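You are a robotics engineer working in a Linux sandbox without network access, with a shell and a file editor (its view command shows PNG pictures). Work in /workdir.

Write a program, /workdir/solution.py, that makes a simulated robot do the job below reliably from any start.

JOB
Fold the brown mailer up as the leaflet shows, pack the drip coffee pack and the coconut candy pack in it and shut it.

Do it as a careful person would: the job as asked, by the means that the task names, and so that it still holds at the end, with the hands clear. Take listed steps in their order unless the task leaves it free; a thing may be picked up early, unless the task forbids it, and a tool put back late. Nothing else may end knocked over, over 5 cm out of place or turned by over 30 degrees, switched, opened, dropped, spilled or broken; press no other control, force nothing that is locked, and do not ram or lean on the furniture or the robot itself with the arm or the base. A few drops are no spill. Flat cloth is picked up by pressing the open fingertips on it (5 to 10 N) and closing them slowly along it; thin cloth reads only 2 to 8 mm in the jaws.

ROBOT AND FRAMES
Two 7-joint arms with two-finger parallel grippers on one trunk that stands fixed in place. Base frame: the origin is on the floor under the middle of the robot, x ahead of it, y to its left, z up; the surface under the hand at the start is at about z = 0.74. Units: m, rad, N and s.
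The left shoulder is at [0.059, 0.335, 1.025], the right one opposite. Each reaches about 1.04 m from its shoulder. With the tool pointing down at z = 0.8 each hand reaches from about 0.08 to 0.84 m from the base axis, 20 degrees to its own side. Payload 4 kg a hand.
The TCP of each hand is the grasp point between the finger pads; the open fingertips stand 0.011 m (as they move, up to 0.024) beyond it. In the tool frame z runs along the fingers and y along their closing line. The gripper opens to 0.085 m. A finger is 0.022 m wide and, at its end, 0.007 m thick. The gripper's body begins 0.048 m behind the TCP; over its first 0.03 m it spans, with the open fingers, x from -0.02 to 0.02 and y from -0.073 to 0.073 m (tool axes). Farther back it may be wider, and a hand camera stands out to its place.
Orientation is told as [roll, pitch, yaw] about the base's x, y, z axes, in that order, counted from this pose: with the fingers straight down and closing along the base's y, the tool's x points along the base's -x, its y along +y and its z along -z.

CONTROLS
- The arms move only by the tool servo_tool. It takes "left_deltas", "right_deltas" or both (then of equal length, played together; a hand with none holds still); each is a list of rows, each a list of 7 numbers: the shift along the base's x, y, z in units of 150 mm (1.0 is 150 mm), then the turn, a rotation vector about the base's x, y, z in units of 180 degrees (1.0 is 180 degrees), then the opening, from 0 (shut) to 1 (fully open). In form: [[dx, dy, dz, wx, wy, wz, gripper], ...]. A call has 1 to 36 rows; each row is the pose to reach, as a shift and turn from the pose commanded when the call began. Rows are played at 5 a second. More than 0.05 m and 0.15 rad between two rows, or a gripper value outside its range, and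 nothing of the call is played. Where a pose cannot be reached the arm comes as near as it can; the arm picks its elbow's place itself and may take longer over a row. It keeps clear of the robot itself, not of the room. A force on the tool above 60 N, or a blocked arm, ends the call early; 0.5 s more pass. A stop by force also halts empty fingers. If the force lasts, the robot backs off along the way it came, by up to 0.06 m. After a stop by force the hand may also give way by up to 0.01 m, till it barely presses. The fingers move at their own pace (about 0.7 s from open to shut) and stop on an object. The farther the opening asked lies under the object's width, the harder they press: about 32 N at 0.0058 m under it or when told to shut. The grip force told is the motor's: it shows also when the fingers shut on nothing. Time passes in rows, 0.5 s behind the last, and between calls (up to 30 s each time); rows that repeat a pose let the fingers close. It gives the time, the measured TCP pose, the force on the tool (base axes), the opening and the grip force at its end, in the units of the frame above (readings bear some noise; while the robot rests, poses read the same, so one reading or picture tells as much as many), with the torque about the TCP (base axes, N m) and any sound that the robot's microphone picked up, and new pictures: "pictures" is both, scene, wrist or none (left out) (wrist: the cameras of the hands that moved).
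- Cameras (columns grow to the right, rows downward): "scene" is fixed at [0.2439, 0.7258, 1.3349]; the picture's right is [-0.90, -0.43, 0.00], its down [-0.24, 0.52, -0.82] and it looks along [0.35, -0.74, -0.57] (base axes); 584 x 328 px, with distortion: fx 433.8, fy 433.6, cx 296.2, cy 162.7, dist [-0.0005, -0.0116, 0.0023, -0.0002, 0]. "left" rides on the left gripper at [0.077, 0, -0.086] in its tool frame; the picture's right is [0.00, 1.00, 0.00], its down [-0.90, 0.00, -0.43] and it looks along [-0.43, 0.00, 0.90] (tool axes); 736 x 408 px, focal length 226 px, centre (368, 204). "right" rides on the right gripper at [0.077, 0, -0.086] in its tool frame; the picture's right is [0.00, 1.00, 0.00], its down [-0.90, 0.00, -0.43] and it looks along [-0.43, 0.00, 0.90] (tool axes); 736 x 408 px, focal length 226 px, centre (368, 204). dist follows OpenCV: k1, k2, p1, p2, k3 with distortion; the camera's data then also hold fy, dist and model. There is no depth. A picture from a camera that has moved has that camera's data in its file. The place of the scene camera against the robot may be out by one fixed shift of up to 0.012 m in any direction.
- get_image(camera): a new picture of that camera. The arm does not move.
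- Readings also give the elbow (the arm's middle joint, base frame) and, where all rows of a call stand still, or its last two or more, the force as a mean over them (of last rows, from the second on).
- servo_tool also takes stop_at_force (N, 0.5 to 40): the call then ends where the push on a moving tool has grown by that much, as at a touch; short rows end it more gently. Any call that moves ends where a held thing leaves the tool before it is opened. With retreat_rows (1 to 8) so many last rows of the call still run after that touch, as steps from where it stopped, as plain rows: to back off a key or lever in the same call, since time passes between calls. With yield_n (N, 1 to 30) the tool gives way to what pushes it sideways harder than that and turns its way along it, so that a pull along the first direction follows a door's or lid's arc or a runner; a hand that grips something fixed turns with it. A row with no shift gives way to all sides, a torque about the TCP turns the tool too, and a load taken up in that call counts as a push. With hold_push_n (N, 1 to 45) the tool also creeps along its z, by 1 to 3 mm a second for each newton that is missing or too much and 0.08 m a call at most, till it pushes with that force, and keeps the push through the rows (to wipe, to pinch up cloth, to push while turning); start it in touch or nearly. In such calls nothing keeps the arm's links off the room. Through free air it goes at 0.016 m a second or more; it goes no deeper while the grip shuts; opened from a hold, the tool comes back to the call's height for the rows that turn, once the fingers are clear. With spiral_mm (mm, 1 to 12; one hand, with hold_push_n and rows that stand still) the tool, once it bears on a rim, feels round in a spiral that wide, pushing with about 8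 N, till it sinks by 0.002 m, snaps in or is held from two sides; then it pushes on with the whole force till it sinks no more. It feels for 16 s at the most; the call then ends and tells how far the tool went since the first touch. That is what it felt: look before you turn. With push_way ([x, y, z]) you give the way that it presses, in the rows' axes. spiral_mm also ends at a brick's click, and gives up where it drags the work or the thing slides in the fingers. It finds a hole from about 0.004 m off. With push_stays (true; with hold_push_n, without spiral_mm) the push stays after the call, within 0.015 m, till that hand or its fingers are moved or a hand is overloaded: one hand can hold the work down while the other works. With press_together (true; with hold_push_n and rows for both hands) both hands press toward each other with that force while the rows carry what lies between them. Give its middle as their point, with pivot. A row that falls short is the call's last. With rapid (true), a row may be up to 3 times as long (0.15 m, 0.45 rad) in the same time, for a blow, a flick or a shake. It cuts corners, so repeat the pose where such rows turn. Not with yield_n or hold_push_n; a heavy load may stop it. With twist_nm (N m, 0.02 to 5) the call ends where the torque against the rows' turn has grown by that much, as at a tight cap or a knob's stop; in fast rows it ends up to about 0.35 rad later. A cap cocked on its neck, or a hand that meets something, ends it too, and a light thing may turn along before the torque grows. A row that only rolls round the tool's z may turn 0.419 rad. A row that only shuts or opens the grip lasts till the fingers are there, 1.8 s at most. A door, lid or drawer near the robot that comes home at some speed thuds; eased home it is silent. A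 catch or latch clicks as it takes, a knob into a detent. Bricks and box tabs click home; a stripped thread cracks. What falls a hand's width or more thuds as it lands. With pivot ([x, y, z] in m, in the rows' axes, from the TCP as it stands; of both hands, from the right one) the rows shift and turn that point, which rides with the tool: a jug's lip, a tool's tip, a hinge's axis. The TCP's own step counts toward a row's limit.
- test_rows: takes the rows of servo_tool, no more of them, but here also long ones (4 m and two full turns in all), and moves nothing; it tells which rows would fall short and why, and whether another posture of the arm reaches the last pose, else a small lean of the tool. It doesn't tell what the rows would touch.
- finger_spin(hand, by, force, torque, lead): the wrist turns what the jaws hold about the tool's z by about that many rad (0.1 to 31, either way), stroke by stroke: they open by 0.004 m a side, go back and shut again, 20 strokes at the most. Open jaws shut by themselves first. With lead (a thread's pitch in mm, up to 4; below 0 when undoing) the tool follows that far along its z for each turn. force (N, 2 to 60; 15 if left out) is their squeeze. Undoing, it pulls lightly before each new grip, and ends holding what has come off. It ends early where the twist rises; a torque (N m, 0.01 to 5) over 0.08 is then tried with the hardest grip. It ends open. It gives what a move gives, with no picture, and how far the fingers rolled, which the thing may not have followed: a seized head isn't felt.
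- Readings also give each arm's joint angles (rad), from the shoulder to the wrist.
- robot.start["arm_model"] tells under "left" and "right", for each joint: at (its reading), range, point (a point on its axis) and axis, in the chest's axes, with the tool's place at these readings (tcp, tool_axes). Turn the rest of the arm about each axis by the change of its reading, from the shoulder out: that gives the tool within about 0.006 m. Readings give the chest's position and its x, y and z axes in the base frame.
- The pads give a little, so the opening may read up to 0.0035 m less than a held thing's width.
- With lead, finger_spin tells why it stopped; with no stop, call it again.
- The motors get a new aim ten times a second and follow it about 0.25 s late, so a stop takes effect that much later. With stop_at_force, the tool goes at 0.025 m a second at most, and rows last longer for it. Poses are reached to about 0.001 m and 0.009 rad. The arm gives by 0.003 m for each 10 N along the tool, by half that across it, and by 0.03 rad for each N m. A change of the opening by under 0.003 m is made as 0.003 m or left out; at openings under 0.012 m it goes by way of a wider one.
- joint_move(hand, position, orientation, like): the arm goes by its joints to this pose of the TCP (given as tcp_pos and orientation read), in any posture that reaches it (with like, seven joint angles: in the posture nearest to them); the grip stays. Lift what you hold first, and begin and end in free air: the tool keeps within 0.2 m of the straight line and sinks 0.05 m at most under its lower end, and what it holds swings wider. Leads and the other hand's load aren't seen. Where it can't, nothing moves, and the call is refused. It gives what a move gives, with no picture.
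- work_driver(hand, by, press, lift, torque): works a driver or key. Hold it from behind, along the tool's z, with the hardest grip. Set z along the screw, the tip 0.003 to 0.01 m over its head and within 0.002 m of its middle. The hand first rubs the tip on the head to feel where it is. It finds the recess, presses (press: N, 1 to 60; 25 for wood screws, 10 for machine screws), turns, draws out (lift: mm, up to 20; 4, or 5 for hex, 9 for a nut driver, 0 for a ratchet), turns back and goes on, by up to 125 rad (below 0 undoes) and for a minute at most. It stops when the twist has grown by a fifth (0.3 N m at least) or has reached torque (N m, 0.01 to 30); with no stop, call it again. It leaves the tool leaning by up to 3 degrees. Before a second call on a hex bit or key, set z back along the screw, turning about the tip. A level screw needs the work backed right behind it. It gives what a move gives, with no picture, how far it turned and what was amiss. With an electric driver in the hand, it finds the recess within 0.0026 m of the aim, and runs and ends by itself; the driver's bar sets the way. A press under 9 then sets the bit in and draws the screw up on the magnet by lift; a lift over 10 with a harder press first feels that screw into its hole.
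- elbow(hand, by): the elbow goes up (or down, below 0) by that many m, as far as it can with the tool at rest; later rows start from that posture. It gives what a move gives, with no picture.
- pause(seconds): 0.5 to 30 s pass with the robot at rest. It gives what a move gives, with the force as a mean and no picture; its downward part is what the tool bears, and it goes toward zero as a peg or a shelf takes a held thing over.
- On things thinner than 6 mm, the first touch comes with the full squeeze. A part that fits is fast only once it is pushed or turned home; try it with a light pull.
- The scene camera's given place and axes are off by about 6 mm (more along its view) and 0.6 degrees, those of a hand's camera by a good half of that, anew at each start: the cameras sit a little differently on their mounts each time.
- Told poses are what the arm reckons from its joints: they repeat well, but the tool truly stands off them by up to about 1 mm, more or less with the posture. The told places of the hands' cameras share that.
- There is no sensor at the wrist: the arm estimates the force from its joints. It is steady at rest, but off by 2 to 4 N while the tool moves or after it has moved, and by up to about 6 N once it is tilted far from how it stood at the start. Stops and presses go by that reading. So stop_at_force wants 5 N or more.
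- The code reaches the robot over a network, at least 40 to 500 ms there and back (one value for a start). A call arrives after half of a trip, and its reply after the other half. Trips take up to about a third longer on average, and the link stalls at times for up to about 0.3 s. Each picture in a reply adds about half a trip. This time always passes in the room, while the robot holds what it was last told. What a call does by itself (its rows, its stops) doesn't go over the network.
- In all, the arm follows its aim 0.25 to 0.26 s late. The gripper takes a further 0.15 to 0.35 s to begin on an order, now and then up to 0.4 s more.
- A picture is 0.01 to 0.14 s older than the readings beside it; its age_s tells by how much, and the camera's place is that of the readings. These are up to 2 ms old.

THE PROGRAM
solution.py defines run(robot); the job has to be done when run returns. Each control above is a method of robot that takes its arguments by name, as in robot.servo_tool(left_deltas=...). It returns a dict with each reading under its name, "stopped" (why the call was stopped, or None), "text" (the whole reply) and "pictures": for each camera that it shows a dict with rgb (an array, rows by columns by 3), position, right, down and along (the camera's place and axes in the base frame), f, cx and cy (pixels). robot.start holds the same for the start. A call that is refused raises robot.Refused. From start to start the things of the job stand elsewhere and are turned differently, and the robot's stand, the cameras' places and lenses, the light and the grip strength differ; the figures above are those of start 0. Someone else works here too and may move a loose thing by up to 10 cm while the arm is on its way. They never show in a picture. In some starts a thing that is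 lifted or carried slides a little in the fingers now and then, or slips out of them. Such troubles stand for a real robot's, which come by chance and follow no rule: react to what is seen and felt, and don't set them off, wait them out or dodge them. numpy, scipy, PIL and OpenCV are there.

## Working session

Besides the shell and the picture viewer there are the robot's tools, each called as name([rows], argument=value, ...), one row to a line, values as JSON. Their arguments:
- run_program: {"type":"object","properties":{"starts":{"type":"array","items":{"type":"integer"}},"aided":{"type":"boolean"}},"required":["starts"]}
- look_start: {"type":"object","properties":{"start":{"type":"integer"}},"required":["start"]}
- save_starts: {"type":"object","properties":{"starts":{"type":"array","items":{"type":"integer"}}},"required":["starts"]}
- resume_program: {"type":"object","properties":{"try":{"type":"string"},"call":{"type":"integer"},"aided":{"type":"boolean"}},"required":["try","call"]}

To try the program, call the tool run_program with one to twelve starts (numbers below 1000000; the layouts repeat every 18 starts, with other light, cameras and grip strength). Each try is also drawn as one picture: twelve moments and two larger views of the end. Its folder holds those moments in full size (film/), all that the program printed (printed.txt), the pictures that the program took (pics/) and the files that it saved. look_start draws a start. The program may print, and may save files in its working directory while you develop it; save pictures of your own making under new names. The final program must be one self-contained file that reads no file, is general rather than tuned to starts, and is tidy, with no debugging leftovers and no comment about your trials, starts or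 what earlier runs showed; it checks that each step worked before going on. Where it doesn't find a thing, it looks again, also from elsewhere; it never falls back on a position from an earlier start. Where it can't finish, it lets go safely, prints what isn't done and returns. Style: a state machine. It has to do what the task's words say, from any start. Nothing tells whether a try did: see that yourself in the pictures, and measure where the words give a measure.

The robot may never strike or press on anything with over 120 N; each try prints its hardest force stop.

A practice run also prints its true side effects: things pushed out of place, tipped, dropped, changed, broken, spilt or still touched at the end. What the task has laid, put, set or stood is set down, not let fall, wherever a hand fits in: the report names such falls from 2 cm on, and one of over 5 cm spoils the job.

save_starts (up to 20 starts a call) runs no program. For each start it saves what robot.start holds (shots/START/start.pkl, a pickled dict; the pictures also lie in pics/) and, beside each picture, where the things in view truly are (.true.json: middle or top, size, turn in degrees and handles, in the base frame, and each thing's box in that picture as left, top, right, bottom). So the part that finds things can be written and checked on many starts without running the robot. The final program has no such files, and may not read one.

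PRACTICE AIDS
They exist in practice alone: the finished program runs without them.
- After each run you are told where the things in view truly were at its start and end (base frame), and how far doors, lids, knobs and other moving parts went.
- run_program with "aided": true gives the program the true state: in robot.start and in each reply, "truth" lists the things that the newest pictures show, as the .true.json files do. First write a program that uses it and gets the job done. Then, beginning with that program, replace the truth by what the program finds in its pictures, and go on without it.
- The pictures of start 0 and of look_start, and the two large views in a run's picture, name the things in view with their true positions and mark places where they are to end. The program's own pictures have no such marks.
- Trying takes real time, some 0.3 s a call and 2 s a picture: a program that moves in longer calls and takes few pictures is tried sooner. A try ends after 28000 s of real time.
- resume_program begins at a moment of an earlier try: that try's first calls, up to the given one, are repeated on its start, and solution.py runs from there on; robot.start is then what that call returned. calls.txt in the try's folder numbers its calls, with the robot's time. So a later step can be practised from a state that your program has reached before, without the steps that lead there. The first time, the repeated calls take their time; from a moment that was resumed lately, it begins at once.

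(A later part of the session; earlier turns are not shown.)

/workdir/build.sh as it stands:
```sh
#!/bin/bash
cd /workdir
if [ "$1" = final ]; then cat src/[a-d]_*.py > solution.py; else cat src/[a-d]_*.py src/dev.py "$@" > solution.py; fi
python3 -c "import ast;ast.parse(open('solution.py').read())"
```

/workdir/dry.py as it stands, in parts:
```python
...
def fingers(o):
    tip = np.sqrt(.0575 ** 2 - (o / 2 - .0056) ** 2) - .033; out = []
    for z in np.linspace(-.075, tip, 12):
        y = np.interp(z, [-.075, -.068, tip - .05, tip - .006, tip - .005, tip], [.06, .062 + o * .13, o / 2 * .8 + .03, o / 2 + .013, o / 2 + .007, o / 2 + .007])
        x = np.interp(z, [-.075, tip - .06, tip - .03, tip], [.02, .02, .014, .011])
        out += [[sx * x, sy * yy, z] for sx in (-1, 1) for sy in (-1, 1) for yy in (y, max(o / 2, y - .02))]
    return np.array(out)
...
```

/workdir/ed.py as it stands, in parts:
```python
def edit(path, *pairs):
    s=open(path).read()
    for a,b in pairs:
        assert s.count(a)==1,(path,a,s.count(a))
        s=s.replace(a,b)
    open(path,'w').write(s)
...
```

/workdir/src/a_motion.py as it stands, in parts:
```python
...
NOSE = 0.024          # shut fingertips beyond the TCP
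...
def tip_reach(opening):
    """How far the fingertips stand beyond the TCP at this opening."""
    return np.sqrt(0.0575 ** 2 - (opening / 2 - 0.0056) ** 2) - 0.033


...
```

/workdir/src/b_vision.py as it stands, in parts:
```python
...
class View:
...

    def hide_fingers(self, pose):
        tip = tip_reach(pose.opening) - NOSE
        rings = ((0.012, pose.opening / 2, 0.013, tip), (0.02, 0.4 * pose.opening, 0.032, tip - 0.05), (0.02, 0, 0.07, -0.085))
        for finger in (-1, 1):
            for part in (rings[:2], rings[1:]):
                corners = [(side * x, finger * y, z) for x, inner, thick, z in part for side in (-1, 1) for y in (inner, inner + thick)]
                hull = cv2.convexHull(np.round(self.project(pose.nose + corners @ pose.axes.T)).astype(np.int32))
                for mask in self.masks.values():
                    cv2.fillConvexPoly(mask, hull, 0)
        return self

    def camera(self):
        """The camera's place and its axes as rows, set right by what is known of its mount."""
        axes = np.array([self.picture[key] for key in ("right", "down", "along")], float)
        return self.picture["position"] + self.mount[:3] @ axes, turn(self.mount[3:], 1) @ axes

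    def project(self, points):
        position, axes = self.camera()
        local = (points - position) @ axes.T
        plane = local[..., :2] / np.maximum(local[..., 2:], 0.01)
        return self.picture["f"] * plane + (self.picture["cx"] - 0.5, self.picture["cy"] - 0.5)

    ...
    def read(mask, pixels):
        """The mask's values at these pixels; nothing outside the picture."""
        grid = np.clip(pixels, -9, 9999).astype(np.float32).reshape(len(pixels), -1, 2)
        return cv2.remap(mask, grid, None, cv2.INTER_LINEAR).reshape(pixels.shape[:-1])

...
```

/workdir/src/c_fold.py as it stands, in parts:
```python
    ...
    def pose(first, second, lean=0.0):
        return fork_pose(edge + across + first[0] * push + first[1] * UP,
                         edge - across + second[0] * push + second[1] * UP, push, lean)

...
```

```bash
cd /workdir && cat src/c_fold.py src/c_shut.py
```

```text
FORK = 0.05           # opening at which the two fingers push a panel side by side


def fork_axes(push, lean):
    """Fingers side by side across push, the camera behind them, the wrist leaning back."""
    x = -push * cos(lean) - UP * sin(lean)
    z = push * sin(lean) - UP * cos(lean)
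    return np.column_stack([x, np.cross(z, x), z])


def fork_pose(first, second, push, lean, opening=FORK):
    """Pose that puts the leading edges of the two fingertips at these points."""
    level = fork_axes(push, lean)
    y = unit(first - second) * np.sign((first - second) @ level[:, 1])
    z = unit(level[:, 2] - y * (y @ level[:, 2]))
    axes = np.column_stack([np.cross(y, z), y, z])
    return Pose((first + second) / 2 - axes @ vec(-PAD_WIDTH / 2, 0, tip_reach(opening) - NOSE), axes, opening)


def press_down(arms, hand, force):
    """Set the fingers down on the card and keep them pressing there."""
    if not arms.feel(hand, -UP, 0.022):
        raise Trouble("the holding hand found nothing to press on")
    # A pressing arm slides away from its shoulder unless it is drawn in a little.
    inward = unit(hand.homeward(hand.pose.nose))
    goal = hand.pose.moved(inward * 5e-5 * force)
    arms.play({hand: [goal] * 4}, hold_push_n=force, push_way=[0, 0, -1], push_stays=True)


def lift_edge(arms, hand, edge, push, length, squeeze):
    """Get the fork under the free edge of a panel that lies flat.

    One fingertip raises the edge a little by friction, the other takes it over on its flat side,
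    and both then lean back so that the edge rests on them. Returns the place of the hinge.
    """
    across = np.cross(UP, push) * (FORK + PAD_THICK) / 2
    clear = 0.004

    def pose(first, second, lean=0.0):
        return fork_pose(edge + across + first[0] * push + first[1] * UP,
                         edge - across + second[0] * push + second[1] * UP, push, lean)

    ready = pose((-0.006, 0.005), (-0.006 - clear, 0.005))
    arms.go(hand, ready.moved(0.04 * UP), ready, step=0.02)
    if not arms.feel(hand, -UP, 0.012):
        raise Trouble("no table beside the edge")
    ready = ready.moved(UP * (hand.pose.nose[2] + 0.0003 - ready.nose[2]))
    arms.go(hand, ready, loaded=True)
    if not arms.feel(hand, push, 0.014, force=6):
        raise Trouble("the edge is not where it was seen")
    edge = edge + (hand.pose.nose - ready.nose) @ push * push - 0.006 * push
    edge = edge + UP * (ready.nose[2] - pose((0, 0), (-clear, 0)).nose[2])

    def inward(height):
        return length - np.sqrt(length ** 2 - height ** 2) + squeeze

    rise = 0.008
    rows = [pose((inward(0), 0), (-clear, 0))] * 2
    rows += [pose((inward(h), h), (-clear, 0.0005)) for h in rise * vec(0.3, 0.65, 1, 1)]
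    rows += [pose((inward(rise), rise), (s, 0.0005)) for s in (0, inward(rise), inward(rise))]
    rows += [pose((-0.002, rise), (inward(rise), 0.0005))]
    rows += [pose((-0.002, rise), (inward(rise + h), h)) for h in rise * vec(0.5, 1)]
    for height, lean in zip(np.linspace(2 * rise, 0.036, 8), np.linspace(0, 45, 8)):
        tip = (inward(height) + rise * sin(lean), height - rise * cos(lean))
        rows.append(pose(tip, tip, lean))
    arms.play({hand: rows}, loaded=True)
    return edge + length * push + CARD / 2 * UP


def behind_panel(hinge, push, angle, radius, axes, opening=FORK, fingers=(-1, 1)):
    """Pose in which the fingertips touch the outside of a panel raised to angle, radius from its hinge."""
    along = -push * cos(angle) + UP * sin(angle)
    inward = push * sin(angle) + UP * cos(angle)
    return touching(hinge + along * radius - inward * CARD / 2, inward, axes, opening, fingers)


def pin_pose(box, u, above):
    """The pose over the blank in which the hand at its front end pins it."""
    return touching(box.at(u, 0, CARD + above), -UP, fork_axes(box.u, 40), FORK)


def lift_blank(arms, sight, holder, pusher):
    """Pin the front wall and swing all the rest up by the tuck's edge. That breaks the stiff front crease.

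    The blank comes down again on the fork, so that the lid can be raised next.
    """
    box, push = sight.mailer.frame, -sight.mailer.frame.u
    arms.go(holder, pin_pose(box, -0.08, 0.008))
    press_down(arms, holder, 25)
    sight.confirm(pusher)
    hinge = lift_edge(arms, pusher, box.at(0.3, 0), push, 0.3615, 0.002)
    swing = [behind_panel(hinge, push, angle, np.interp(angle, (8, 45), (0.348, 0.334)), fork_axes(push, 48))
             for angle in (8, *range(15, 86, 10))]
    arms.go(pusher, *swing, loaded=True)
    arms.go(pusher, *swing[-2:1:-1], step=0.04)
    arms.go(holder, holder.pose.moved(0.025 * UP), pin_pose(box, -0.07, 0.035), step=0.008)
    arms.go(pusher, *swing[1::-1], step=0.025)


def crease(arms, hand, arc, first, last):
    """Bend a wall far past upright and hold it there: card springs back by nearly half."""
    arms.go(hand, *map(arc, range(first, 140, 10)), step=0.012, loaded=True)
    arms.go(hand, *map(arc, (last - 18, last - 8, last)), step=0.003, loaded=True)
    arms.stay(30)
    arms.go(hand, *map(arc, range(155, 60, -15)), step=0.012)


def raise_back_wall(arms, sight):
    box, push = sight.mailer.frame, -sight.mailer.frame.u
    pusher = arms.on(box.u[1])
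    holder = arms.other(pusher)
    hinge, fork = box.at(0.0615, 0, CARD / 2), fork_axes(push, 48)
    beyond = Pose(box.at(0.32, 0, 0.1), fork_axes(push, 0), FORK)
    flat = sight.mailer.state["back wall"] + sight.mailer.state["lid"] < 15
    if not flat:
        beyond = behind_panel(hinge, push, 12, 0.28, fork)
    arms.go_both({holder: [Pose(box.at(-0.18, 0, 0.2), fork_axes(-push, 0), FORK), pin_pose(box, -0.08, 0.06)],
                  pusher: [beyond.moved(0.1 * UP), beyond]})
    sight.confirm(holder)
    if flat:
        lift_blank(arms, sight, holder, pusher)
    arms.go(holder, pin_pose(box, -0.048, 0.03), pin_pose(box, -0.048, 0.008), step=0.01)
    press_down(arms, holder, 25)
    swing = [behind_panel(hinge, push, angle, np.interp(angle, (12, 60), (0.225, 0.212)), fork) for angle in (12, 20, *range(30, 121, 15))]
    arms.go(pusher, *swing, step=0.03, loaded=True)
    arms.go(pusher, *swing[-2:1:-1], behind_panel(hinge, push, 8, 0.21, fork), step=0.04)
    arc = lambda angle: behind_panel(hinge, push, angle, 0.047, fork_axes(push, min(48, 180 - angle)))
    arms.go(pusher, arc(35), step=0.02, loaded=True)
    crease(arms, pusher, arc, 45, 162)
    back = pusher.pose.moved(-0.07 * push)
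    arms.go(pusher, back, back.moved(-0.04 * push + 0.1 * UP))
    arms.go(holder, holder.pose.moved(0.04 * UP), holder.pose.moved(0.07 * UP + 0.08 * push))


def raise_front_wall(arms, sight):
    box = sight.mailer.frame
    holder = arms.on(box.u[1])
    pusher = arms.other(holder)
    push = box.u
    near = box.v if box.v[0] < 0 else -box.v
    hinge = box.at(-0.0615, 0, CARD / 2) - 0.02 * near
    fork = fork_axes(push, 45)
    axes = facing(-push, 35 * near - 8 * push)
    hold = touching(box.at(0.018, 0, CARD + 0.008) + 0.03 * near, -UP, axes, 0)
    over = Pose(box.at(0.005, 0, 0.31), facing(-push), 0)
    arms.go(holder, Pose(over.nose + 0.16 * push, over.axes, 0), over, hold.moved(-0.12 * axes[:, 2]))
    arms.creep(holder, hold)
    press_down(arms, holder, 25)
    sight.confirm(pusher)
    ready = behind_panel(hinge, push, 14, 0.085, fork)
    arms.go(pusher, ready.moved(0.06 * UP - 0.02 * push), ready)
    crease(arms, pusher, lambda angle: behind_panel(hinge, push, angle, 0.05, fork), 22, 160)
    back = pusher.pose.moved(-0.05 * push)
    arms.go(pusher, back, back.moved(-0.04 * push + 0.1 * UP))
    arms.go(holder, hold.moved(-0.12 * axes[:, 2]), over, Pose(over.nose + 0.3 * push, over.axes, 0))


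def carry_by_front_wall(arms, sight, goal):
    """Take the standing front wall between the fingers and slide the mailer to goal."""
    box = sight.mailer.frame
    hand = arms.on(box.at(-0.0625, 0)[1] - 0.08)
    side = min(SIDES, key=lambda side: max(hand.wrung(facing(side * frame.v)) for frame in (box, goal)))
    grip = lambda frame, w, opening: Pose(frame.at(-0.0625, 0, w), facing(side * frame.v), opening)
    arms.go(hand, grip(box, 0.17, 0.034).moved(-0.05 * box.u), grip(box, 0.1, 0.034))
    sight.confirm(hand)
    arms.creep(hand, grip(box, 0.025, 0.034))
    arms.go(hand, *[grip(box, 0.025, 0)] * 4, loaded=True)
    sight.confirm(arms.other(hand))
    swing = wrap(goal.heading - box.heading)
    steps = [Frame(*(box.origin + t * (goal.origin - box.origin))[:2], box.heading + t * swing) for t in np.linspace(0, 1, 9)[1:]]
    arms.go(hand, *[grip(frame, 0.025, 0) for frame in steps], step=0.015, spin=4, loaded=True)
    sight.mailer.move_to(goal)
    arms.go(hand, *[grip(goal, 0.025, 0.03)] * 4, grip(goal, 0.14, 0.03))


def hold_floor(arms, sight, side):
    """The hand of that side of the mailer pins its floor, leaning out of the other's way."""
    box = sight.mailer.frame
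    out = side * box.v
    hand = arms.on(out[1])
    axes = facing(out, 22 * out)
    hold = touching(box.at(-0.012, 0.03 * side, CARD + 0.008), -UP, axes, 0)
    arms.go(hand, hold.moved(-0.11 * axes[:, 2] - 0.01 * box.u))
    sight.confirm(hand)
    arms.creep(hand, hold.moved(-0.02 * axes[:, 2]), hold)
    press_down(arms, hand, 22)
    sight.confirm(arms.other(hand))
    return hand


def aside(box, side, axes, opening=0):
    """A pose high beside the mailer in which the hand can turn freely."""
    return Pose(box.at(-0.05, 0.24 * side, 0.19), axes, opening)


def let_go(arms, hand, box, side):
    pose = hand.pose
    arms.go(hand, pose.moved(-0.03 * pose.axes[:, 2]), pose.moved(-0.12 * pose.axes[:, 2] - 0.01 * box.u), aside(box, side, pose.axes))


def fold_ears(arms, box, side):
    out = side * box.v
    hand = arms.on(out[1])
    for end in (1, -1):
        hinge, inward = box.at(0.0625 * end, 0.095 * side), -end * box.u
        axes = facing(-box.u, 50 * out - (15 if end > 0 else 0) * box.u)

        def at(angle, radius):
            pose = touching(hinge + radius * (out * cos(angle) + inward * sin(angle)),
                            inward * cos(angle) - out * sin(angle), axes, 0)
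            return pose.moved(UP * (box.origin[2] + 0.016 - pose.nose[2]) - (inward * cos(angle) - out * sin(angle)) * CARD / 2)

        sweep = [at(a, np.interp(a, (-40, 0, 50, 90), (0.055, 0.048, 0.048, 0.04))) for a in range(-42, 154, 15)]
        outside = sweep[0].moved(0.07 * out + 0.01 * UP)
        if end > 0:
            arms.go(hand, aside(box, side, axes), Pose(box.at(0, 0.24 * side, 0.06), axes, 0))
        arms.go(hand, outside, sweep[0])
        arms.go(hand, *sweep, step=0.012, loaded=True)
        arms.stay(5)
        arms.go(hand, *sweep[-2:-7:-1], sweep[-7].moved(0.07 * out + 0.01 * UP), step=0.015)
    arms.go(hand, aside(box, side, hand.pose.axes))


def square_walls(arms, sight, side):
    """Press on the top edges of two ears. Folding them drew the walls outward, which would keep the tabs out."""
    box = sight.mailer.frame
    out = side * box.v
    hand = arms.on(out[1])
    over = touching(box.at(0, 0.096 * side, 0.074), -UP, fork_axes(-out, 0), FORK)
    arms.go(hand, aside(box, side, over.axes, FORK), over.moved(0.03 * UP))
    sight.confirm(hand)
    arms.creep(hand, over)
    arms.feel(hand, -UP, 0.024, force=14)
    sight.mailer.state.update({"front wall": 89, "back wall": 89})
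    arms.go(hand, over.moved(0.03 * UP), aside(box, side, over.axes, FORK), step=0.02)


def raise_side(arms, hand, box, side):
    """Lift a flat side flap and bend it up once, so that it stays off the table."""
    out = side * box.v
    arms.go(hand, aside(box, side, fork_axes(-out, 0), FORK))
    lift_edge(arms, hand, box.at(0, 0.233 * side), -out, 0.135, 0.003)
    swing = [behind_panel(box.at(0, 0.098 * side, CARD / 2), -out, angle, 0.118, fork_axes(-out, 45)) for angle in range(18, 89, 10)]
    arms.go(hand, *swing, step=0.02, loaded=True)
    arms.go(hand, *swing[-2:0:-1], step=0.03)
    arms.go(hand, hand.pose.moved(0.07 * out))


def roll_side(arms, hand, box, side, curled):
    """One finger stands the flap up and rolls it over the ears while the other backs the outer wall; then both pinch."""
    out = side * box.v
    foot = box.at(0, 0.098 * side, CARD / 2)
    top = foot + 0.063 * UP

    def roll(hinge, angle, radius, lean, opening):
        return behind_panel(hinge, -out, angle, radius, facing(-box.u, lean * out), opening, (-side,))

    def curl(angle):
        opening = 0.05
        for _ in range(4):
            pose = roll(top - 0.007 * out, angle, 0.047, np.interp(angle, (200, 255), (22, 0)), opening)
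            outer = ((pose.nose + tip_corners(opening, (side,)) @ pose.axes.T - foot) @ out).min()
            opening += CARD / 2 + np.interp(angle, (180, 210), (0.012, 0)) - outer
        return pose

    ready = Pose(box.at(-0.02, 0.31 * side, 0.1), facing(-box.u, 20 * out), 0.07)
    if curled:
        upright = touching(box.at(0, 0.0995 * side, 0.032), -out, facing(-box.u, 45 * out), 0.082, (side,))
        arms.go(hand, ready, upright.moved(0.07 * out))
        arms.go(hand, upright, step=0.008, loaded=True)
    else:
        rise = [roll(foot, angle, 0.118, 45, 0.07) for angle in range(30, 91, 15)]
        over = [roll(top, angle, 0.053, np.interp(angle, (90, 180), (45, 22)), 0.07) for angle in range(100, 181, 10)]
        arms.go(hand, ready, rise[0].moved(0.04 * out))
        arms.go(hand, *rise, step=0.015, loaded=True)
        arms.go(hand, *over, step=0.008, loaded=True)
        arms.go(hand, *map(curl, range(186, 205, 6)), step=0.003, loaded=True)
    arms.go(hand, *map(curl, range(210, 241, 6)), step=0.003, loaded=True)
    # The fingers rise as they close, so that the tabs pass over the floor to their slots.
    for opening, height in ((0.028, 0.021), (0.022, 0.022), (0.016, 0.024), (0.012, 0.025), (0, 0.025)):
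        pinch = Pose(box.at(0, (0.0995 - (opening or 0.01) / 2) * side, height), facing(-box.u), opening)
        arms.go(hand, *[pinch] * 5, loaded=True)
    free = pinch.opened(0.03)
    arms.go(hand, *[free] * 4, free.moved(0.07 * UP))


def fold_side(arms, mailer, side):
    """Make a side wall and press its two tabs home. True if they clicked or the wall's top is as low as it gets."""
    box, name = mailer.frame, SIDES[side]
    hand = arms.on(side * box.v[1])
    if mailer.state[f"{name} outer wall"] < 20:
        raise_side(arms, hand, box, side)
    arms.heard = ""
    roll_side(arms, hand, box, side, curled=mailer.state[f"{name} inner wall"] > 35)
    heights = []
    for u in (0, -0.03, 0.03):
        over = Pose(box.at(u, 0.0945 * side, 0.075), facing(-box.u), 0)
        arms.go(hand, *[over.moved(0.02 * UP)] * 3, over)
        arms.feel(hand, -UP, 0.016, force=10)
        heights.append(hand.measured.nose[2] - TABLE)
        arms.go(hand, over.moved(0.02 * UP))
        if arms.heard.count("click") > 1:
            break
    arms.go(hand, over.moved(0.06 * UP), aside(box, side, over.axes))
    return arms.heard.count("click") > 1 or 0.064 < min(heights) < max(heights) < 0.068


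class Lid:
    """The lid, raised by angle from lying open: 90 is upright and 180 is shut."""

    def __init__(self, box, angle):
        self.box, self.angle = box, angle
        self.hinge = box.at(0.062, 0, 0.0645)
        self.along = box.u * cos(angle) + UP * sin(angle)
        self.inward = -box.u * sin(angle) + UP * cos(angle)

    def at(self, along, v, inward=0.0):
        return self.hinge + along * self.along + v * self.box.v + inward * self.inward


def axes_from(camera, fingers):
    """Tool axes with the fingers pointing one way and the camera standing out another."""
    x = unit(camera - fingers * (camera @ fingers))
    return np.column_stack([x, np.cross(fingers, x), fingers])


def side_of(hand, box):
    """The side of the mailer that lies toward this hand."""
    return 1 if box.v[1] * hand.side > 0 else -1


def hold_front(arms, sight, hand):
    """Take the front wall between the fingers, beyond its notch, and pin the mailer down by it."""
    box = sight.mailer.frame
    out = side_of(hand, box) * box.v
    axes = facing(out, 20 * out)
    grip = Pose(box.at(-0.0625, 0, 0.036) - 0.035 * out, axes, 0.028)
    arms.go(hand, grip.moved(-0.13 * axes[:, 2] - 0.04 * box.u + 0.06 * out), grip.moved(-0.06 * axes[:, 2]), step=0.025)
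    sight.confirm(hand)
    arms.creep(hand, grip)
    arms.go(hand, *[grip.opened(0)] * 5, loaded=True)
    sight.confirm(arms.other(hand))
    inward = unit(hand.homeward(grip.nose))
    arms.play({hand: [grip.opened(0).moved(0.0007 * inward)] * 4}, hold_push_n=14, push_way=[0, 0, -1], push_stays=True)


def leave_front(arms, hand, box):
    pose = hand.pose.moved(0.004 * UP)
    arms.go(hand, pose, pose, *[pose.opened(0.028)] * 4, pose.opened(0.028).moved(-0.06 * pose.axes[:, 2]),
            Pose(box.at(-0.1, 0.24 * side_of(hand, box), 0.19), pose.axes, 0.028))


def fold_tuck(arms, hand, lid):
    box = lid.box
    side = side_of(hand, box)
    out = side * box.v

    def grip(angle, opening):
        radial = lid.along * cos(angle) + lid.inward * sin(angle)
        return Pose(lid.at(0.1195, 0.066 * side) + 0.038 * radial, axes_from(radial, -out * cos(15) - radial * sin(15)), opening)

    arms.go(hand, grip(0, 0.04).moved(0.14 * out + 0.03 * UP), grip(0, 0.04).moved(0.04 * out), grip(0, 0.04))
    arms.go(hand, *[grip(0, 0)] * 4, *[grip(a, 0) for a in range(10, 61, 10)], loaded=True)
    arms.go(hand, *[grip(a, 0) for a in range(70, 121, 10)], loaded=True)
    arms.go(hand, *[grip(a, 0) for a in range(110, 69, -10)], *[grip(70, 0.025)] * 4, grip(70, 0.025).moved(0.05 * out), grip(70, 0.025).moved(0.12 * out))


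def fold_wing(arms, hand, lid):
    box = lid.box
    side = side_of(hand, box)
    out = side * box.v
    axes = axes_from(lid.along, -out * cos(27) - lid.along * sin(27))
    front = 1 if axes[:, 1] @ lid.inward > 0 else -1

    def sweep(angle):
        normal = lid.inward * cos(angle) - out * sin(angle)
        point = lid.at(0.05, 0.087 * side) + 0.04 * (out * cos(angle) + lid.inward * sin(angle)) - normal * CARD / 2
        return touching(point, normal, axes, np.interp(angle, (100, 150), (0.055, 0.035)), (front,))

    first = sweep(0).moved(-0.015 * lid.inward)
    arms.go(hand, first.moved(0.12 * out + 0.1 * UP), first.moved(0.06 * out), first)
    arms.go(hand, *map(sweep, range(0, 51, 10)), step=0.008, loaded=True)
    arms.go(hand, *map(sweep, range(60, 101, 10)), step=0.008, loaded=True)
    arms.go(hand, *map(sweep, range(110, 151, 10)), step=0.008, loaded=True)
    pinch = lambda opening: Pose(lid.at(0.05, 0.047 * side, max(opening / 2 - 0.005, 0.0015)), axes, opening)
    arms.go(hand, *[pinch(o) for o in (0.02, 0.02, 0.012, 0.012, 0, 0, 0, 0)], loaded=True)
    arms.stay(5)
    arms.go(hand, *[pinch(o) for o in (0.012, 0.02, 0.03, 0.04, 0.05, 0.06, 0.07, 0.07)], pinch(0.07).moved(0.08 * out), step=0.012)
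    arms.go(hand, pinch(0.07).moved(0.18 * out + 0.1 * UP))


def hold_side(arms, sight, hand):
    """Pin the mailer down by the top of a side wall, leaning out of the lid's way."""
    box = sight.mailer.frame
    side = side_of(hand, box)
    out = side * box.v
    axes = facing(-out, 68 * out)
    hold = touching(box.at(-0.025, 0.0965 * side, 0.074), -UP, axes, 0.035)
    arms.go(hand, Pose(box.at(-0.04, 0.22 * side, 0.17), axes, 0.035), hold.moved(0.03 * UP + 0.02 * out))
    arms.creep(hand, hold)
    press_down(arms, hand, 25)
    sight.confirm(arms.other(hand))


def shut_lid(arms, hand, lid):
    """One finger drives the lid while the other keeps the tuck bent in until it is behind the front wall."""
    box = lid.box
    side = side_of(hand, box)
    out = side * box.v
    holder = arms.other(hand)

    def tilted(angle):
        return facing(out, 8 * out + np.interp(angle, (80, 140, 160, 172), (14, -12, -12, 0)) * box.u)

    def straddle(angle, bend, radius):
        axes = tilted(angle)
        rear = 1 if axes[:, 1] @ box.u > 0 else -1
        top, tuck = Lid(box, angle), Lid(box, angle + bend)
        corner = top.at(0.1195, 0)
        opening = 0.05
        for _ in range(8):
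            pose = touching(corner + radius * tuck.along - CARD / 2 * tuck.inward, tuck.inward, axes, opening, (-rear,))
            gap = ((corner - pose.nose - tip_corners(opening, (rear,)) @ axes.T) @ top.inward).min() - CARD / 2
            opening = min(opening - gap + np.interp(angle, (80, 110), (0.004, -0.002)), STROKE)
        return pose

    first = straddle(lid.angle, 60, 0.048)
    arms.go(hand, first.moved(0.16 * out + 0.04 * UP), first.moved(0.02 * UP), step=0.025)
    arms.go(hand, *[straddle(lid.angle, b, np.interp(b, (60, 90, 108), (0.048, 0.04, 0.04))) for b in range(60, 109, 8)], step=0.004, loaded=True)

    def drive(poses):
        sag = hand.pose.nose - hand.measured.nose
        arms.go(hand, *[pose.moved(sag) for pose in poses], step=0.003, loaded=True)

    guide = lambda angle: straddle(angle, np.interp(angle, (90, 110, 135, 146, 160, 166), (108, 102, 102, 115, 115, 108)),
                                   np.interp(angle, (150, 160, 166), (0.04, 0.032, 0.022)))
    for angles in ((85, 90, 100, 110), (120, 127, 134), (138, 142, 146), (149, 152), (155, 158), (160, 163, 166)):
        if angles[-1] > lid.angle:
            drive(guide(angle) for angle in angles if angle > lid.angle)
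    last = guide(166)
    rear = 1 if last.axes[:, 1] @ box.u > 0 else -1
    radius = ((last.nose + tip_corners(last.opening, (rear,))[:2] @ last.axes.T - lid.hinge) @ Lid(box, 166).along).mean()

    def push(angle):
        top = Lid(box, angle)
        return touching(top.at(radius, 0), top.inward, tilted(angle), last.opening + np.interp(angle, (166, 176), (0, 0.012)), (rear,))

    for angles in ((168, 170, 172), (174, 176, 178)):
        drive(map(push, angles))
    arms.go(holder, holder.pose.moved(0.012 * UP), holder.pose.moved(0.03 * UP - 0.04 * out), aside(box, -side, holder.pose.axes))
    arms.feel(hand, -UP, 0.012, force=8)
    arms.stay(30)
    arms.go(hand, hand.pose.moved(0.05 * UP), step=0.005)
    arms.go(hand, aside(box, side, hand.pose.axes))
```

```bash
cd /workdir && cat src/dev.py t1.py t3.py mkres.py o1.py off.py; ls runs | tail -20
```

```text
import pickle, os
np.set_printoptions(precision=4, suppress=True)
def print(*a):
    with open('log.txt', 'a') as f: f.write(' '.join(map(str, a)) + '\n')
SH = lambda k: {'front wall':'F','back wall':'B','lid':'lid','tuck':'T'}.get(k) or k[0].upper() + ''.join(w[0] for w in k.split()[1:] if w != 'wall')
class Proxy:
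    def __init__(s, robot):
        s.robot, s.start, s.Refused, s.truth, s.n, s.time, s.pics, s.lastpos = robot, robot.start, robot.Refused, {}, 0, 0, [], {}
        s.margin, s.elbow = (9, ''), 9
        LIM.update({h: robot.start['arm_model'][h]['range'] for h in ('left', 'right')} if 'arm_model' in robot.start else dict.fromkeys(('left', 'right'), [[-9, 9]] * 7))
        s.note(robot.start)
    def note(s, r):
        s.time = r.get('time', s.time)
        for h in ('left', 'right'):
            if h + '_joint angles' in r:
                q = np.array(r[h + '_joint angles']); lim = np.array(LIM[h]); m = np.minimum(q - lim[:, 0], lim[:, 1] - q)
                if m.min() < s.margin[0]: s.margin = (m.min(), f'{h[0]}{m.argmin() + 1}')
                s.elbow = min(s.elbow, r[h + '_elbow'][2]); JOINTS.append((s.n, h, q, r[h + '_elbow']))
        for x in (r.get('truth') or []) if r.get('pictures') else []:
            o = s.truth.get(x['name'])
            if o and x['name'].endswith('pack') and np.hypot(*np.subtract(x['centre'], o['centre'])[:2]) > 0.004: print(f"  #{s.n} true {x['name'][:4]} {o['centre']} -> {x['centre']} yaw {o['yaw']:.0f}->{x['yaw']:.0f} tilt {x['tilt']}")
        if r.get('pictures'): s.truth.update({x['name']: x for x in r.get('truth') or []}); s.fresh = {x['name'] for x in r.get('truth') or []}
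        if r.get('heard'): print(f"  #{s.n} heard {r['heard']}")
        st = r.get('stopped')
        if st and 'as was asked' not in st and ('left the tool' not in st or any(h.carries for h in JOB.sight.hands)): print(f"  #{s.n} STOP {st[:100]}")
    def __getattr__(s, name):
        def call(**k):
            s.n += 1
            if TRACE and name == 'servo_tool': k['pictures'] = 'scene'
            r = getattr(s.robot, name)(**k); s.note(r)
            if TRACE and name == 'servo_tool': s.trace(r, k)
            return r
        return call
    def trace(s, r, k):
        import inspect
        f = [f for f in inspect.stack() if f.function not in ('trace', 'call', 'act', 'play', 'go', 'go_both', 'feel', '<listcomp>')][0]
        t = s.state(); out = f"#{s.n} {f.function[:10]}:{f.lineno}"; box = Frame(t['x'], t['y'], t['heading']) if t else JOB.mailer.frame
        M = np.array([box.u, box.v, UP])
        for h in ('left', 'right'):
            if h + '_deltas' in k:
                H = Hand(h, r); out += f" {h[0]}{np.round(M @ (H.measured.nose - box.origin) * 1000, 1).tolist()} o{H.measured.opening*1000:.1f} F{np.round(M @ H.force).astype(int).tolist()}"
        for key, v in t.items():
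            if key in JOB.mailer.panels and abs(v - LAST.get(key, 0)) >= 1: LAST[key] = v; out += f" {SH(key)}={v:.0f}"
        if t and np.hypot(t['x'] - LAST.get('x', 0), t['y'] - LAST.get('y', 0)) > 0.0015: LAST.update(x=t['x'], y=t['y']); out += f" @{t['x']},{t['y']},{t['heading']:.0f}"
        if t and t['tilt'] > 1: out += f" TILT{t['tilt']}"
        print(out)
    def state(s):
        m = s.truth.get('brown mailer')
        if not m: return {}
        t = dict(x=m['centre'][0], y=m['centre'][1], heading=m['yaw'] + 90, tilt=m['tilt'])
        for k in JOB.mailer.panels:
            n = 'brown mailer ' + k.replace('wing', 'lid wing').replace('tuck', 'tuck flap')
            if n in s.truth: t[k] = s.truth[n]['now']
        return t
LIM = {}; JOINTS = []; DATA = []; LAST = {}; JOB = None; SAVE = True; TRACE = False
def packline(p):
    T = JOB.arms.robot.truth.get(p.name)
    return f"{p.name[:4]} ({p.state['x']:.3f},{p.state['y']:.3f},{p.state['heading']:.0f})" + (f" err {np.round((p.frame.origin[:2]-T['centre'][:2])*1000)} {wrap(2*(p.state['heading']-T['yaw']))/2:.0f}" if T else '')
def report(tag):
    R, e = JOB.arms.robot, JOB.mailer.state; t = R.state(); out = f"[{JOB.step} {tag}] #{R.n} t={R.time:.0f} ({e['x']:.3f},{e['y']:.3f},{e['heading']:.0f})"
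    if t: out += f" err {(e['x']-t['x'])*1000:.1f},{(e['y']-t['y'])*1000:.1f},{wrap(e['heading']-t['heading']):.1f}" + (f" TILT {t['tilt']}" if t['tilt'] > 1 else '')
    for k in JOB.mailer.panels:
        v = t.get(k, e[k])
        if k != 'floor' and (abs(v - LAST.get(k, 0)) >= 2 or abs(v - e[k]) >= 4 and k in ('front wall', 'back wall', 'lid', 'tuck')):
            LAST[k] = v; out += f" {SH(k)}={v:.0f}" + (f"/{e[k]:.0f}" if t else '')
    if R.margin[0] < 0.3: out += f" MARGIN {R.margin[1]} {R.margin[0]:.2f}"
    if R.elbow < 1.1: out += f" ELBOW {R.elbow:.2f}"
    R.margin, R.elbow = (9, ''), 9
    print(out, np.round(agreement(JOB.mailer, JOB.sight.recent)).astype(int))
def spy(cls, name, after):
    old = getattr(cls, name)
    def new(self, *a, **k):
        before = dict(self.mailer.state); self.recent = []; self.kept = []; result = 'raised'
        try:
            result = old(self, *a, **k); return result
        finally:
            if name == 'spot_pack': self.recent = a[1]
            if SAVE: DATA.append(dict(kind=name, n=JOB.arms.robot.n, before=before, after=dict(self.mailer.state), truth=JOB.arms.robot.state(), args=a[0] if a and isinstance(a[0], dict) else getattr(a[0], 'name', None) if a else None,
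                packs={p.name: (dict(p.state), JOB.arms.robot.truth.get(p.name)) for p in self.packs}, mounts={h.name: c.mount.copy() for h, c in self.cameras.items()},
                pics=[v.tag for v in a[1]] if name == 'spot_pack' else self.all[self.mark:]))
            after(self, result, *a)
    def outer(self, *a, **k):
        if name != 'spot_pack': self.mark = len(self.all)
        return new(self, *a, **k)
    setattr(cls, name, outer)
_take = Sight.take; Sight.all = []; Sight.mark = 0
def take(self, *hands):
    views = []
    for h in hands:
        v, = _take(self, h); v.tag = (JOB.arms.robot.n, h.name); views.append(v)
    self.all += [v.tag for v in views]; self.recent = self.latest = views
    return views
Sight.take = take
def after_survey(s, r): s.recent = s.latest; report('survey'); print(f"  edge {s.table.edge:.3f} far {s.table.far:.3f} mounts", [np.round(m / MOUNT, 1) for m in [c.mount for c in s.cameras.values()]], [np.round(np.median(c.hues, axis=0), 2) for c in s.cameras.values()])
spy(Sight, 'survey', after_survey)
spy(Sight, 'find_mailer', lambda s, r, *a: report('look' + '!' * (r == 'raised') + '+' * ((len(s.all) - s.mark) // 2 - 1)))
def after_confirm(s, r, *a):
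    m = s.mailer; here = overlap(m, s.recent)
    g = min(here - overlap(m, s.recent, **{k: m.state[k] + w * d}) for k, d in (('x', .02), ('y', .02), ('heading', 10)) for w in (1, -1))
    if r == 'raised' or g < 1000: report(f'confirm {g:.0f}' + '!' * (r == 'raised'))
spy(Sight, 'confirm', after_confirm)
spy(Sight, 'spot_pack', lambda s, r, p, v, a: print('  ', packline(p), np.round(agreement(p, v)).astype(int), '' if r else 'NO'))
_cg = check_grip
def check_grip(hand, pack):
    print(f"   grip {hand.measured.opening*1000:.1f} {hand.squeeze}"); _cg(hand, pack)
_li = look_inside
def look_inside(arms, sight, hand, pack, base):
    r = _li(arms, sight, hand, pack, base)
    if r: print('   inside', packline(pack), np.round(sight.mailer.frame.local(pack.frame.origin)[:2] * 1000), pack.laid)
    return r
def dev_job(robot):
    global JOB
    JOB = Job(Proxy(robot)); return JOB
def dump():
    if SAVE: pickle.dump(DATA, open('data.pkl', 'wb')); pickle.dump(JOINTS, open('joints.pkl', 'wb'))
def resumed(robot, saved):
    job = dev_job(robot); sight = job.sight
    job.arms.robot.n = saved['n']
    job.mailer.state.update(saved['mailer'])
    for side, name in SIDES.items():
        if job.shape[name + ' outer wall'] > 80: job.mailer.lock(side)
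    for p in sight.packs: p.state.update(saved['packs'][p.name])
    for h in sight.hands: sight.cameras[h].mount[:] = saved['mounts'][h.name]
    sight.table = Table.__new__(Table); T = sight.table
    T.edge, T.far = saved['edge'], saved['far']; T.top = GRID[..., 0] > T.edge
    T.clear = (T.top & (GRID[..., 0] < T.far) & (np.abs(GRID[..., 1]) < 0.58))
    return job
def run(robot):
    job = dev_job(robot)
    try: job.run()
    except Exception:
        import traceback; print(traceback.format_exc())
    finally: dump()
def run(robot):
    job = resumed(robot, SAVED); arms = job.arms; sight = job.sight; hand = arms.left
    box = Frame(0.501, 0.0, 180); axes = facing(EY)
    arms.go(arms.right, aside(box, 1, arms.right.pose.axes))
    arms.go(hand, Pose(box.at(0, 0, 0.14), axes, 0.045))
    try:
        for h in (0.026, 0.018, 0.012, 0.008, 0.003):
            arms.go(hand, Pose(box.at(0, 0, 0.1), axes, 0.045)); arms.creep(hand, Pose(box.at(0, 0, h), axes, 0.045)); out = f"h={h}: "
            for o in np.arange(0.048, 0.085, 0.0032):
                arms.go(hand, *[Pose(box.at(0, 0, h), axes, o)] * 4, loaded=True)
                out += f" {o*1000:.0f}:{hand.measured.opening*1000:.1f}/{hand.squeeze:.0f}/{hand.force[0]:.0f},{hand.force[2]:.0f}"
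                if o - hand.measured.opening > 0.0015: break
            print(out)
            arms.go(hand, *[Pose(box.at(0, 0, h), axes, 0.045)] * 4)
    except Trouble as t: print('TROUBLE', t)
# python3 mkres.py run call [true]  -> SAVED literal
import pickle,sys,re,numpy as np
run,n=sys.argv[1],int(sys.argv[2])
D=[d for d in pickle.load(open(f'runs/{run}/data.pkl','rb')) if d['n']<=n]; d=D[-1]
import os
txt=open(f'runs/{run}/'+('log.txt' if os.path.exists(f'runs/{run}/log.txt') else 'printed.txt')).read()
m=re.search(r'edge ([\d.]+) far ([\d.]+)',txt) or re.search(r"'edge': ([\d.]+), 'far': ([\d.]+)",open(f'runs/{run}/solution.py').read())
st={k:round(float(v),4) for k,v in d['after'].items()}
if len(sys.argv)>3: st.update({k:v for k,v in d['truth'].items() if k in st and k not in('x','y','heading')})
print('SAVED =',dict(n=n,mailer=st,packs={k:{a:round(float(b),4) for a,b in v[0].items()} for k,v in d['packs'].items()},mounts={k:np.round(v,5).tolist() for k,v in d['mounts'].items()},edge=float(m[1]),far=float(m[2])))
from off import *
def toolpose(p,start,h,o):
    H=Hand(h,start).measured; s=start['pictures'][h]; A0=np.array([s[k] for k in ('right','down','along')]); A=np.array([p[k] for k in ('right','down','along')])
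    R=A.T@A0; return Pose(p['position']+R@(H.nose-s['position']),R@H.axes,o)
st=pickle.load(open('shots/14/start.pkl','rb')); D=load('048_start14'); ims=[]
V=views_of(D[2]); T=Table(V); print(T.edge,T.far,GRID[0,T.top[-1],1][[0,-1]])
for d,o in ((D[2],0),(D[3],.078)):
    v=views_of(d)[-1]; v.masks['red'][:]=1; v.hide_fingers(toolpose(v.picture,st,d['pics'][-1][1],o))
    im=v.picture['rgb'][...,::-1].copy(); im[v.masks['red']==0]=im[v.masks['red']==0]//2+(0,0,110); ims.append(im[190:])
cv2.imwrite('v.png',np.hstack(ims))
for r in ('048_start25','048_start26','048_start27','047_start5','047_start4','047_start6'):
    D=load(r); d=[d for d in D if d['kind']=='survey'][0]; T=Table(views_of(d,4)); print(r,round(T.edge,3),round(T.far,3),GRID[0,T.top[-1],1][[0,-1]].round(2))
import pickle,json,glob,os,time,numpy as np,cv2
from vt import *
CAMS={}
def load(run):
    D=pickle.load(open(f'runs/{run}/data.pkl','rb'))
    calls=[int(l.split()[0]) for l in open(f'runs/{run}/calls.txt') if 'get_image' in l]
    files=sorted(f for f in glob.glob(f'runs/{run}/pics/*.png') if not os.path.basename(f).startswith('000') and 'scene' not in f)
    files.sort(key=lambda f:int(os.path.basename(f).split('_')[0]))
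    m=dict(zip(calls[-len(files):],files))
    for d in D: d['files']=[m.get(n) for n,h in d['pics']]
    return D
def views_of(d,last=None):
    out=[]
    for f,(n,h) in list(zip(d['files'],d['pics']))[-(last or 99):]:
        assert h in f,(f,h)
        p=json.load(open(f[:-4]+'.json')); p['rgb']=cv2.imread(f)[...,::-1]; p['position']=np.array(p['position'])
        c=CAMS.setdefault((os.path.dirname(f),h),Camera()); c.mount=d['mounts'][h].copy(); out.append(View(p,c))
    return out
def true_mailer(d,prev=None):
    m=Mailer(); m.state.update(prev or {}); m.state.update({k:v for k,v in d['truth'].items() if k in m.state}); return m
SH = lambda k: {'front wall':'F','back wall':'B','lid':'lid','tuck':'T'}.get(k) or k[0].upper() + ''.join(w[0] for w in k.split()[1:] if w != 'wall')
041_start11
042_start1
042_start11
042_start2
042_start3
043_start2
043_start4
043_start5
043_start6
044_start5
045_start5
046_start6
047_start14
047_start4
047_start5
047_start6
048_start14
048_start25
048_start26
048_start27
```

```bash
cd /workdir && cat ed.py && python3 - <<'E'
from ed import *
s=open('src/b_vision.py').read()
a=s.index('    def hide_fingers'); b=s.index('    def camera(self)')
new='''    def hide_fingers(self, pose):
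        """Blank out the hand's own fingers, which have much the table's colour."""
        tip = tip_reach(pose.opening) - NOSE
        for finger in (-1, 1):
            corners = [(x, finger * (pose.opening / 2 + y), tip - z) for x in (-0.012, 0.012) for y in (0, 0.014) for z in (0, 0.06)]
            hull = cv2.convexHull(np.round(self.project(pose.nose + corners @ pose.axes.T)).astype(np.int32))
            for mask in self.masks.values():
                cv2.fillConvexPoly(mask, hull, 0)
        return self

'''
open('src/b_vision.py','w').write(s[:a]+new+s[b:])
E
cat vt.py | head -20; python3 o1.py
```

```text
def edit(path, *pairs):
    s=open(path).read()
    for a,b in pairs:
        assert s.count(a)==1,(path,a,s.count(a))
        s=s.replace(a,b)
    open(path,'w').write(s)
def between(path,a,b):
    s=open(path).read(); i=s.index(a); return s[i:s.index(b,i)] if b else s[i:]
import pickle,time,numpy as np,cv2
from truth import truth
G={}
exec(''.join(open(f'/workdir/src/{n}.py').read() for n in ('a_motion','b_model','b_vision')),G); globals().update(G)
def draw(view,things):
    im=np.ascontiguousarray(view.picture['rgb'][...,::-1]).copy()
    for t in things:
        ch,sd,d,o=view.silhouette(t); e=set(view.edges(t,3)[0])
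        if len(d):
            for c,p in zip(ch,view.project(d)): cv2.circle(im,tuple(np.round(p*8).astype(int)),8,(0,255,255) if c in e else (0,0,255),-1,cv2.LINE_AA,3)
    return im
def classes(v):
    m=v.masks; im=np.zeros(m['table'].shape+(3,))
    for k,c in dict(bare=(90,90,90),card=(0,200,255),brown=(200,-200,0),green=(0,255,0)).items(): im+=m[k][...,None]*c
    return np.clip(im,0,255).astype(np.uint8)
if __name__=='__main__':
    ims=[]
    for i in range(18):
        s=pickle.load(open(f'shots/{i}/start.pkl','rb')); t=truth(i); t0=time.time()
        views=[View(s['pictures'][c],Camera()) for c in ('left','right')]
0.37400000000000017 0.8540000000000005 [-0.63   0.654]
048_start25 0.32 0.806 [-0.66  0.61]
048_start26 0.368 0.902 [-0.53  0.65]
048_start27 0.374 0.89 [-0.66  0.62]
047_start5 0.476 0.98 [-0.63  0.65]
047_start4 0.374 0.854 [-0.62  0.64]
047_start6 0.326 0.824 [-0.62  0.65]
```

View /workdir/v.png

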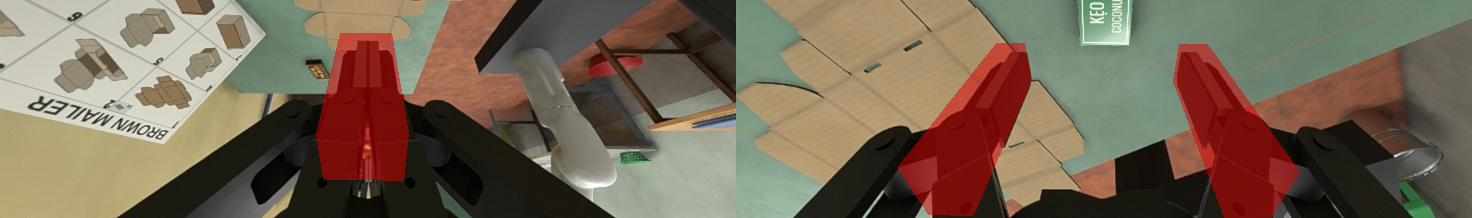

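```bash
cd /workdir && python3 - <<'E'
from ed import *
edit('src/b_vision.py',('"""Blank out the hand\'s own fingers, which have much the table\'s colour."""','"""Blank out the hand\'s own fingers."""'))
E
./build.sh t1.py
```

```text
(no output)
```

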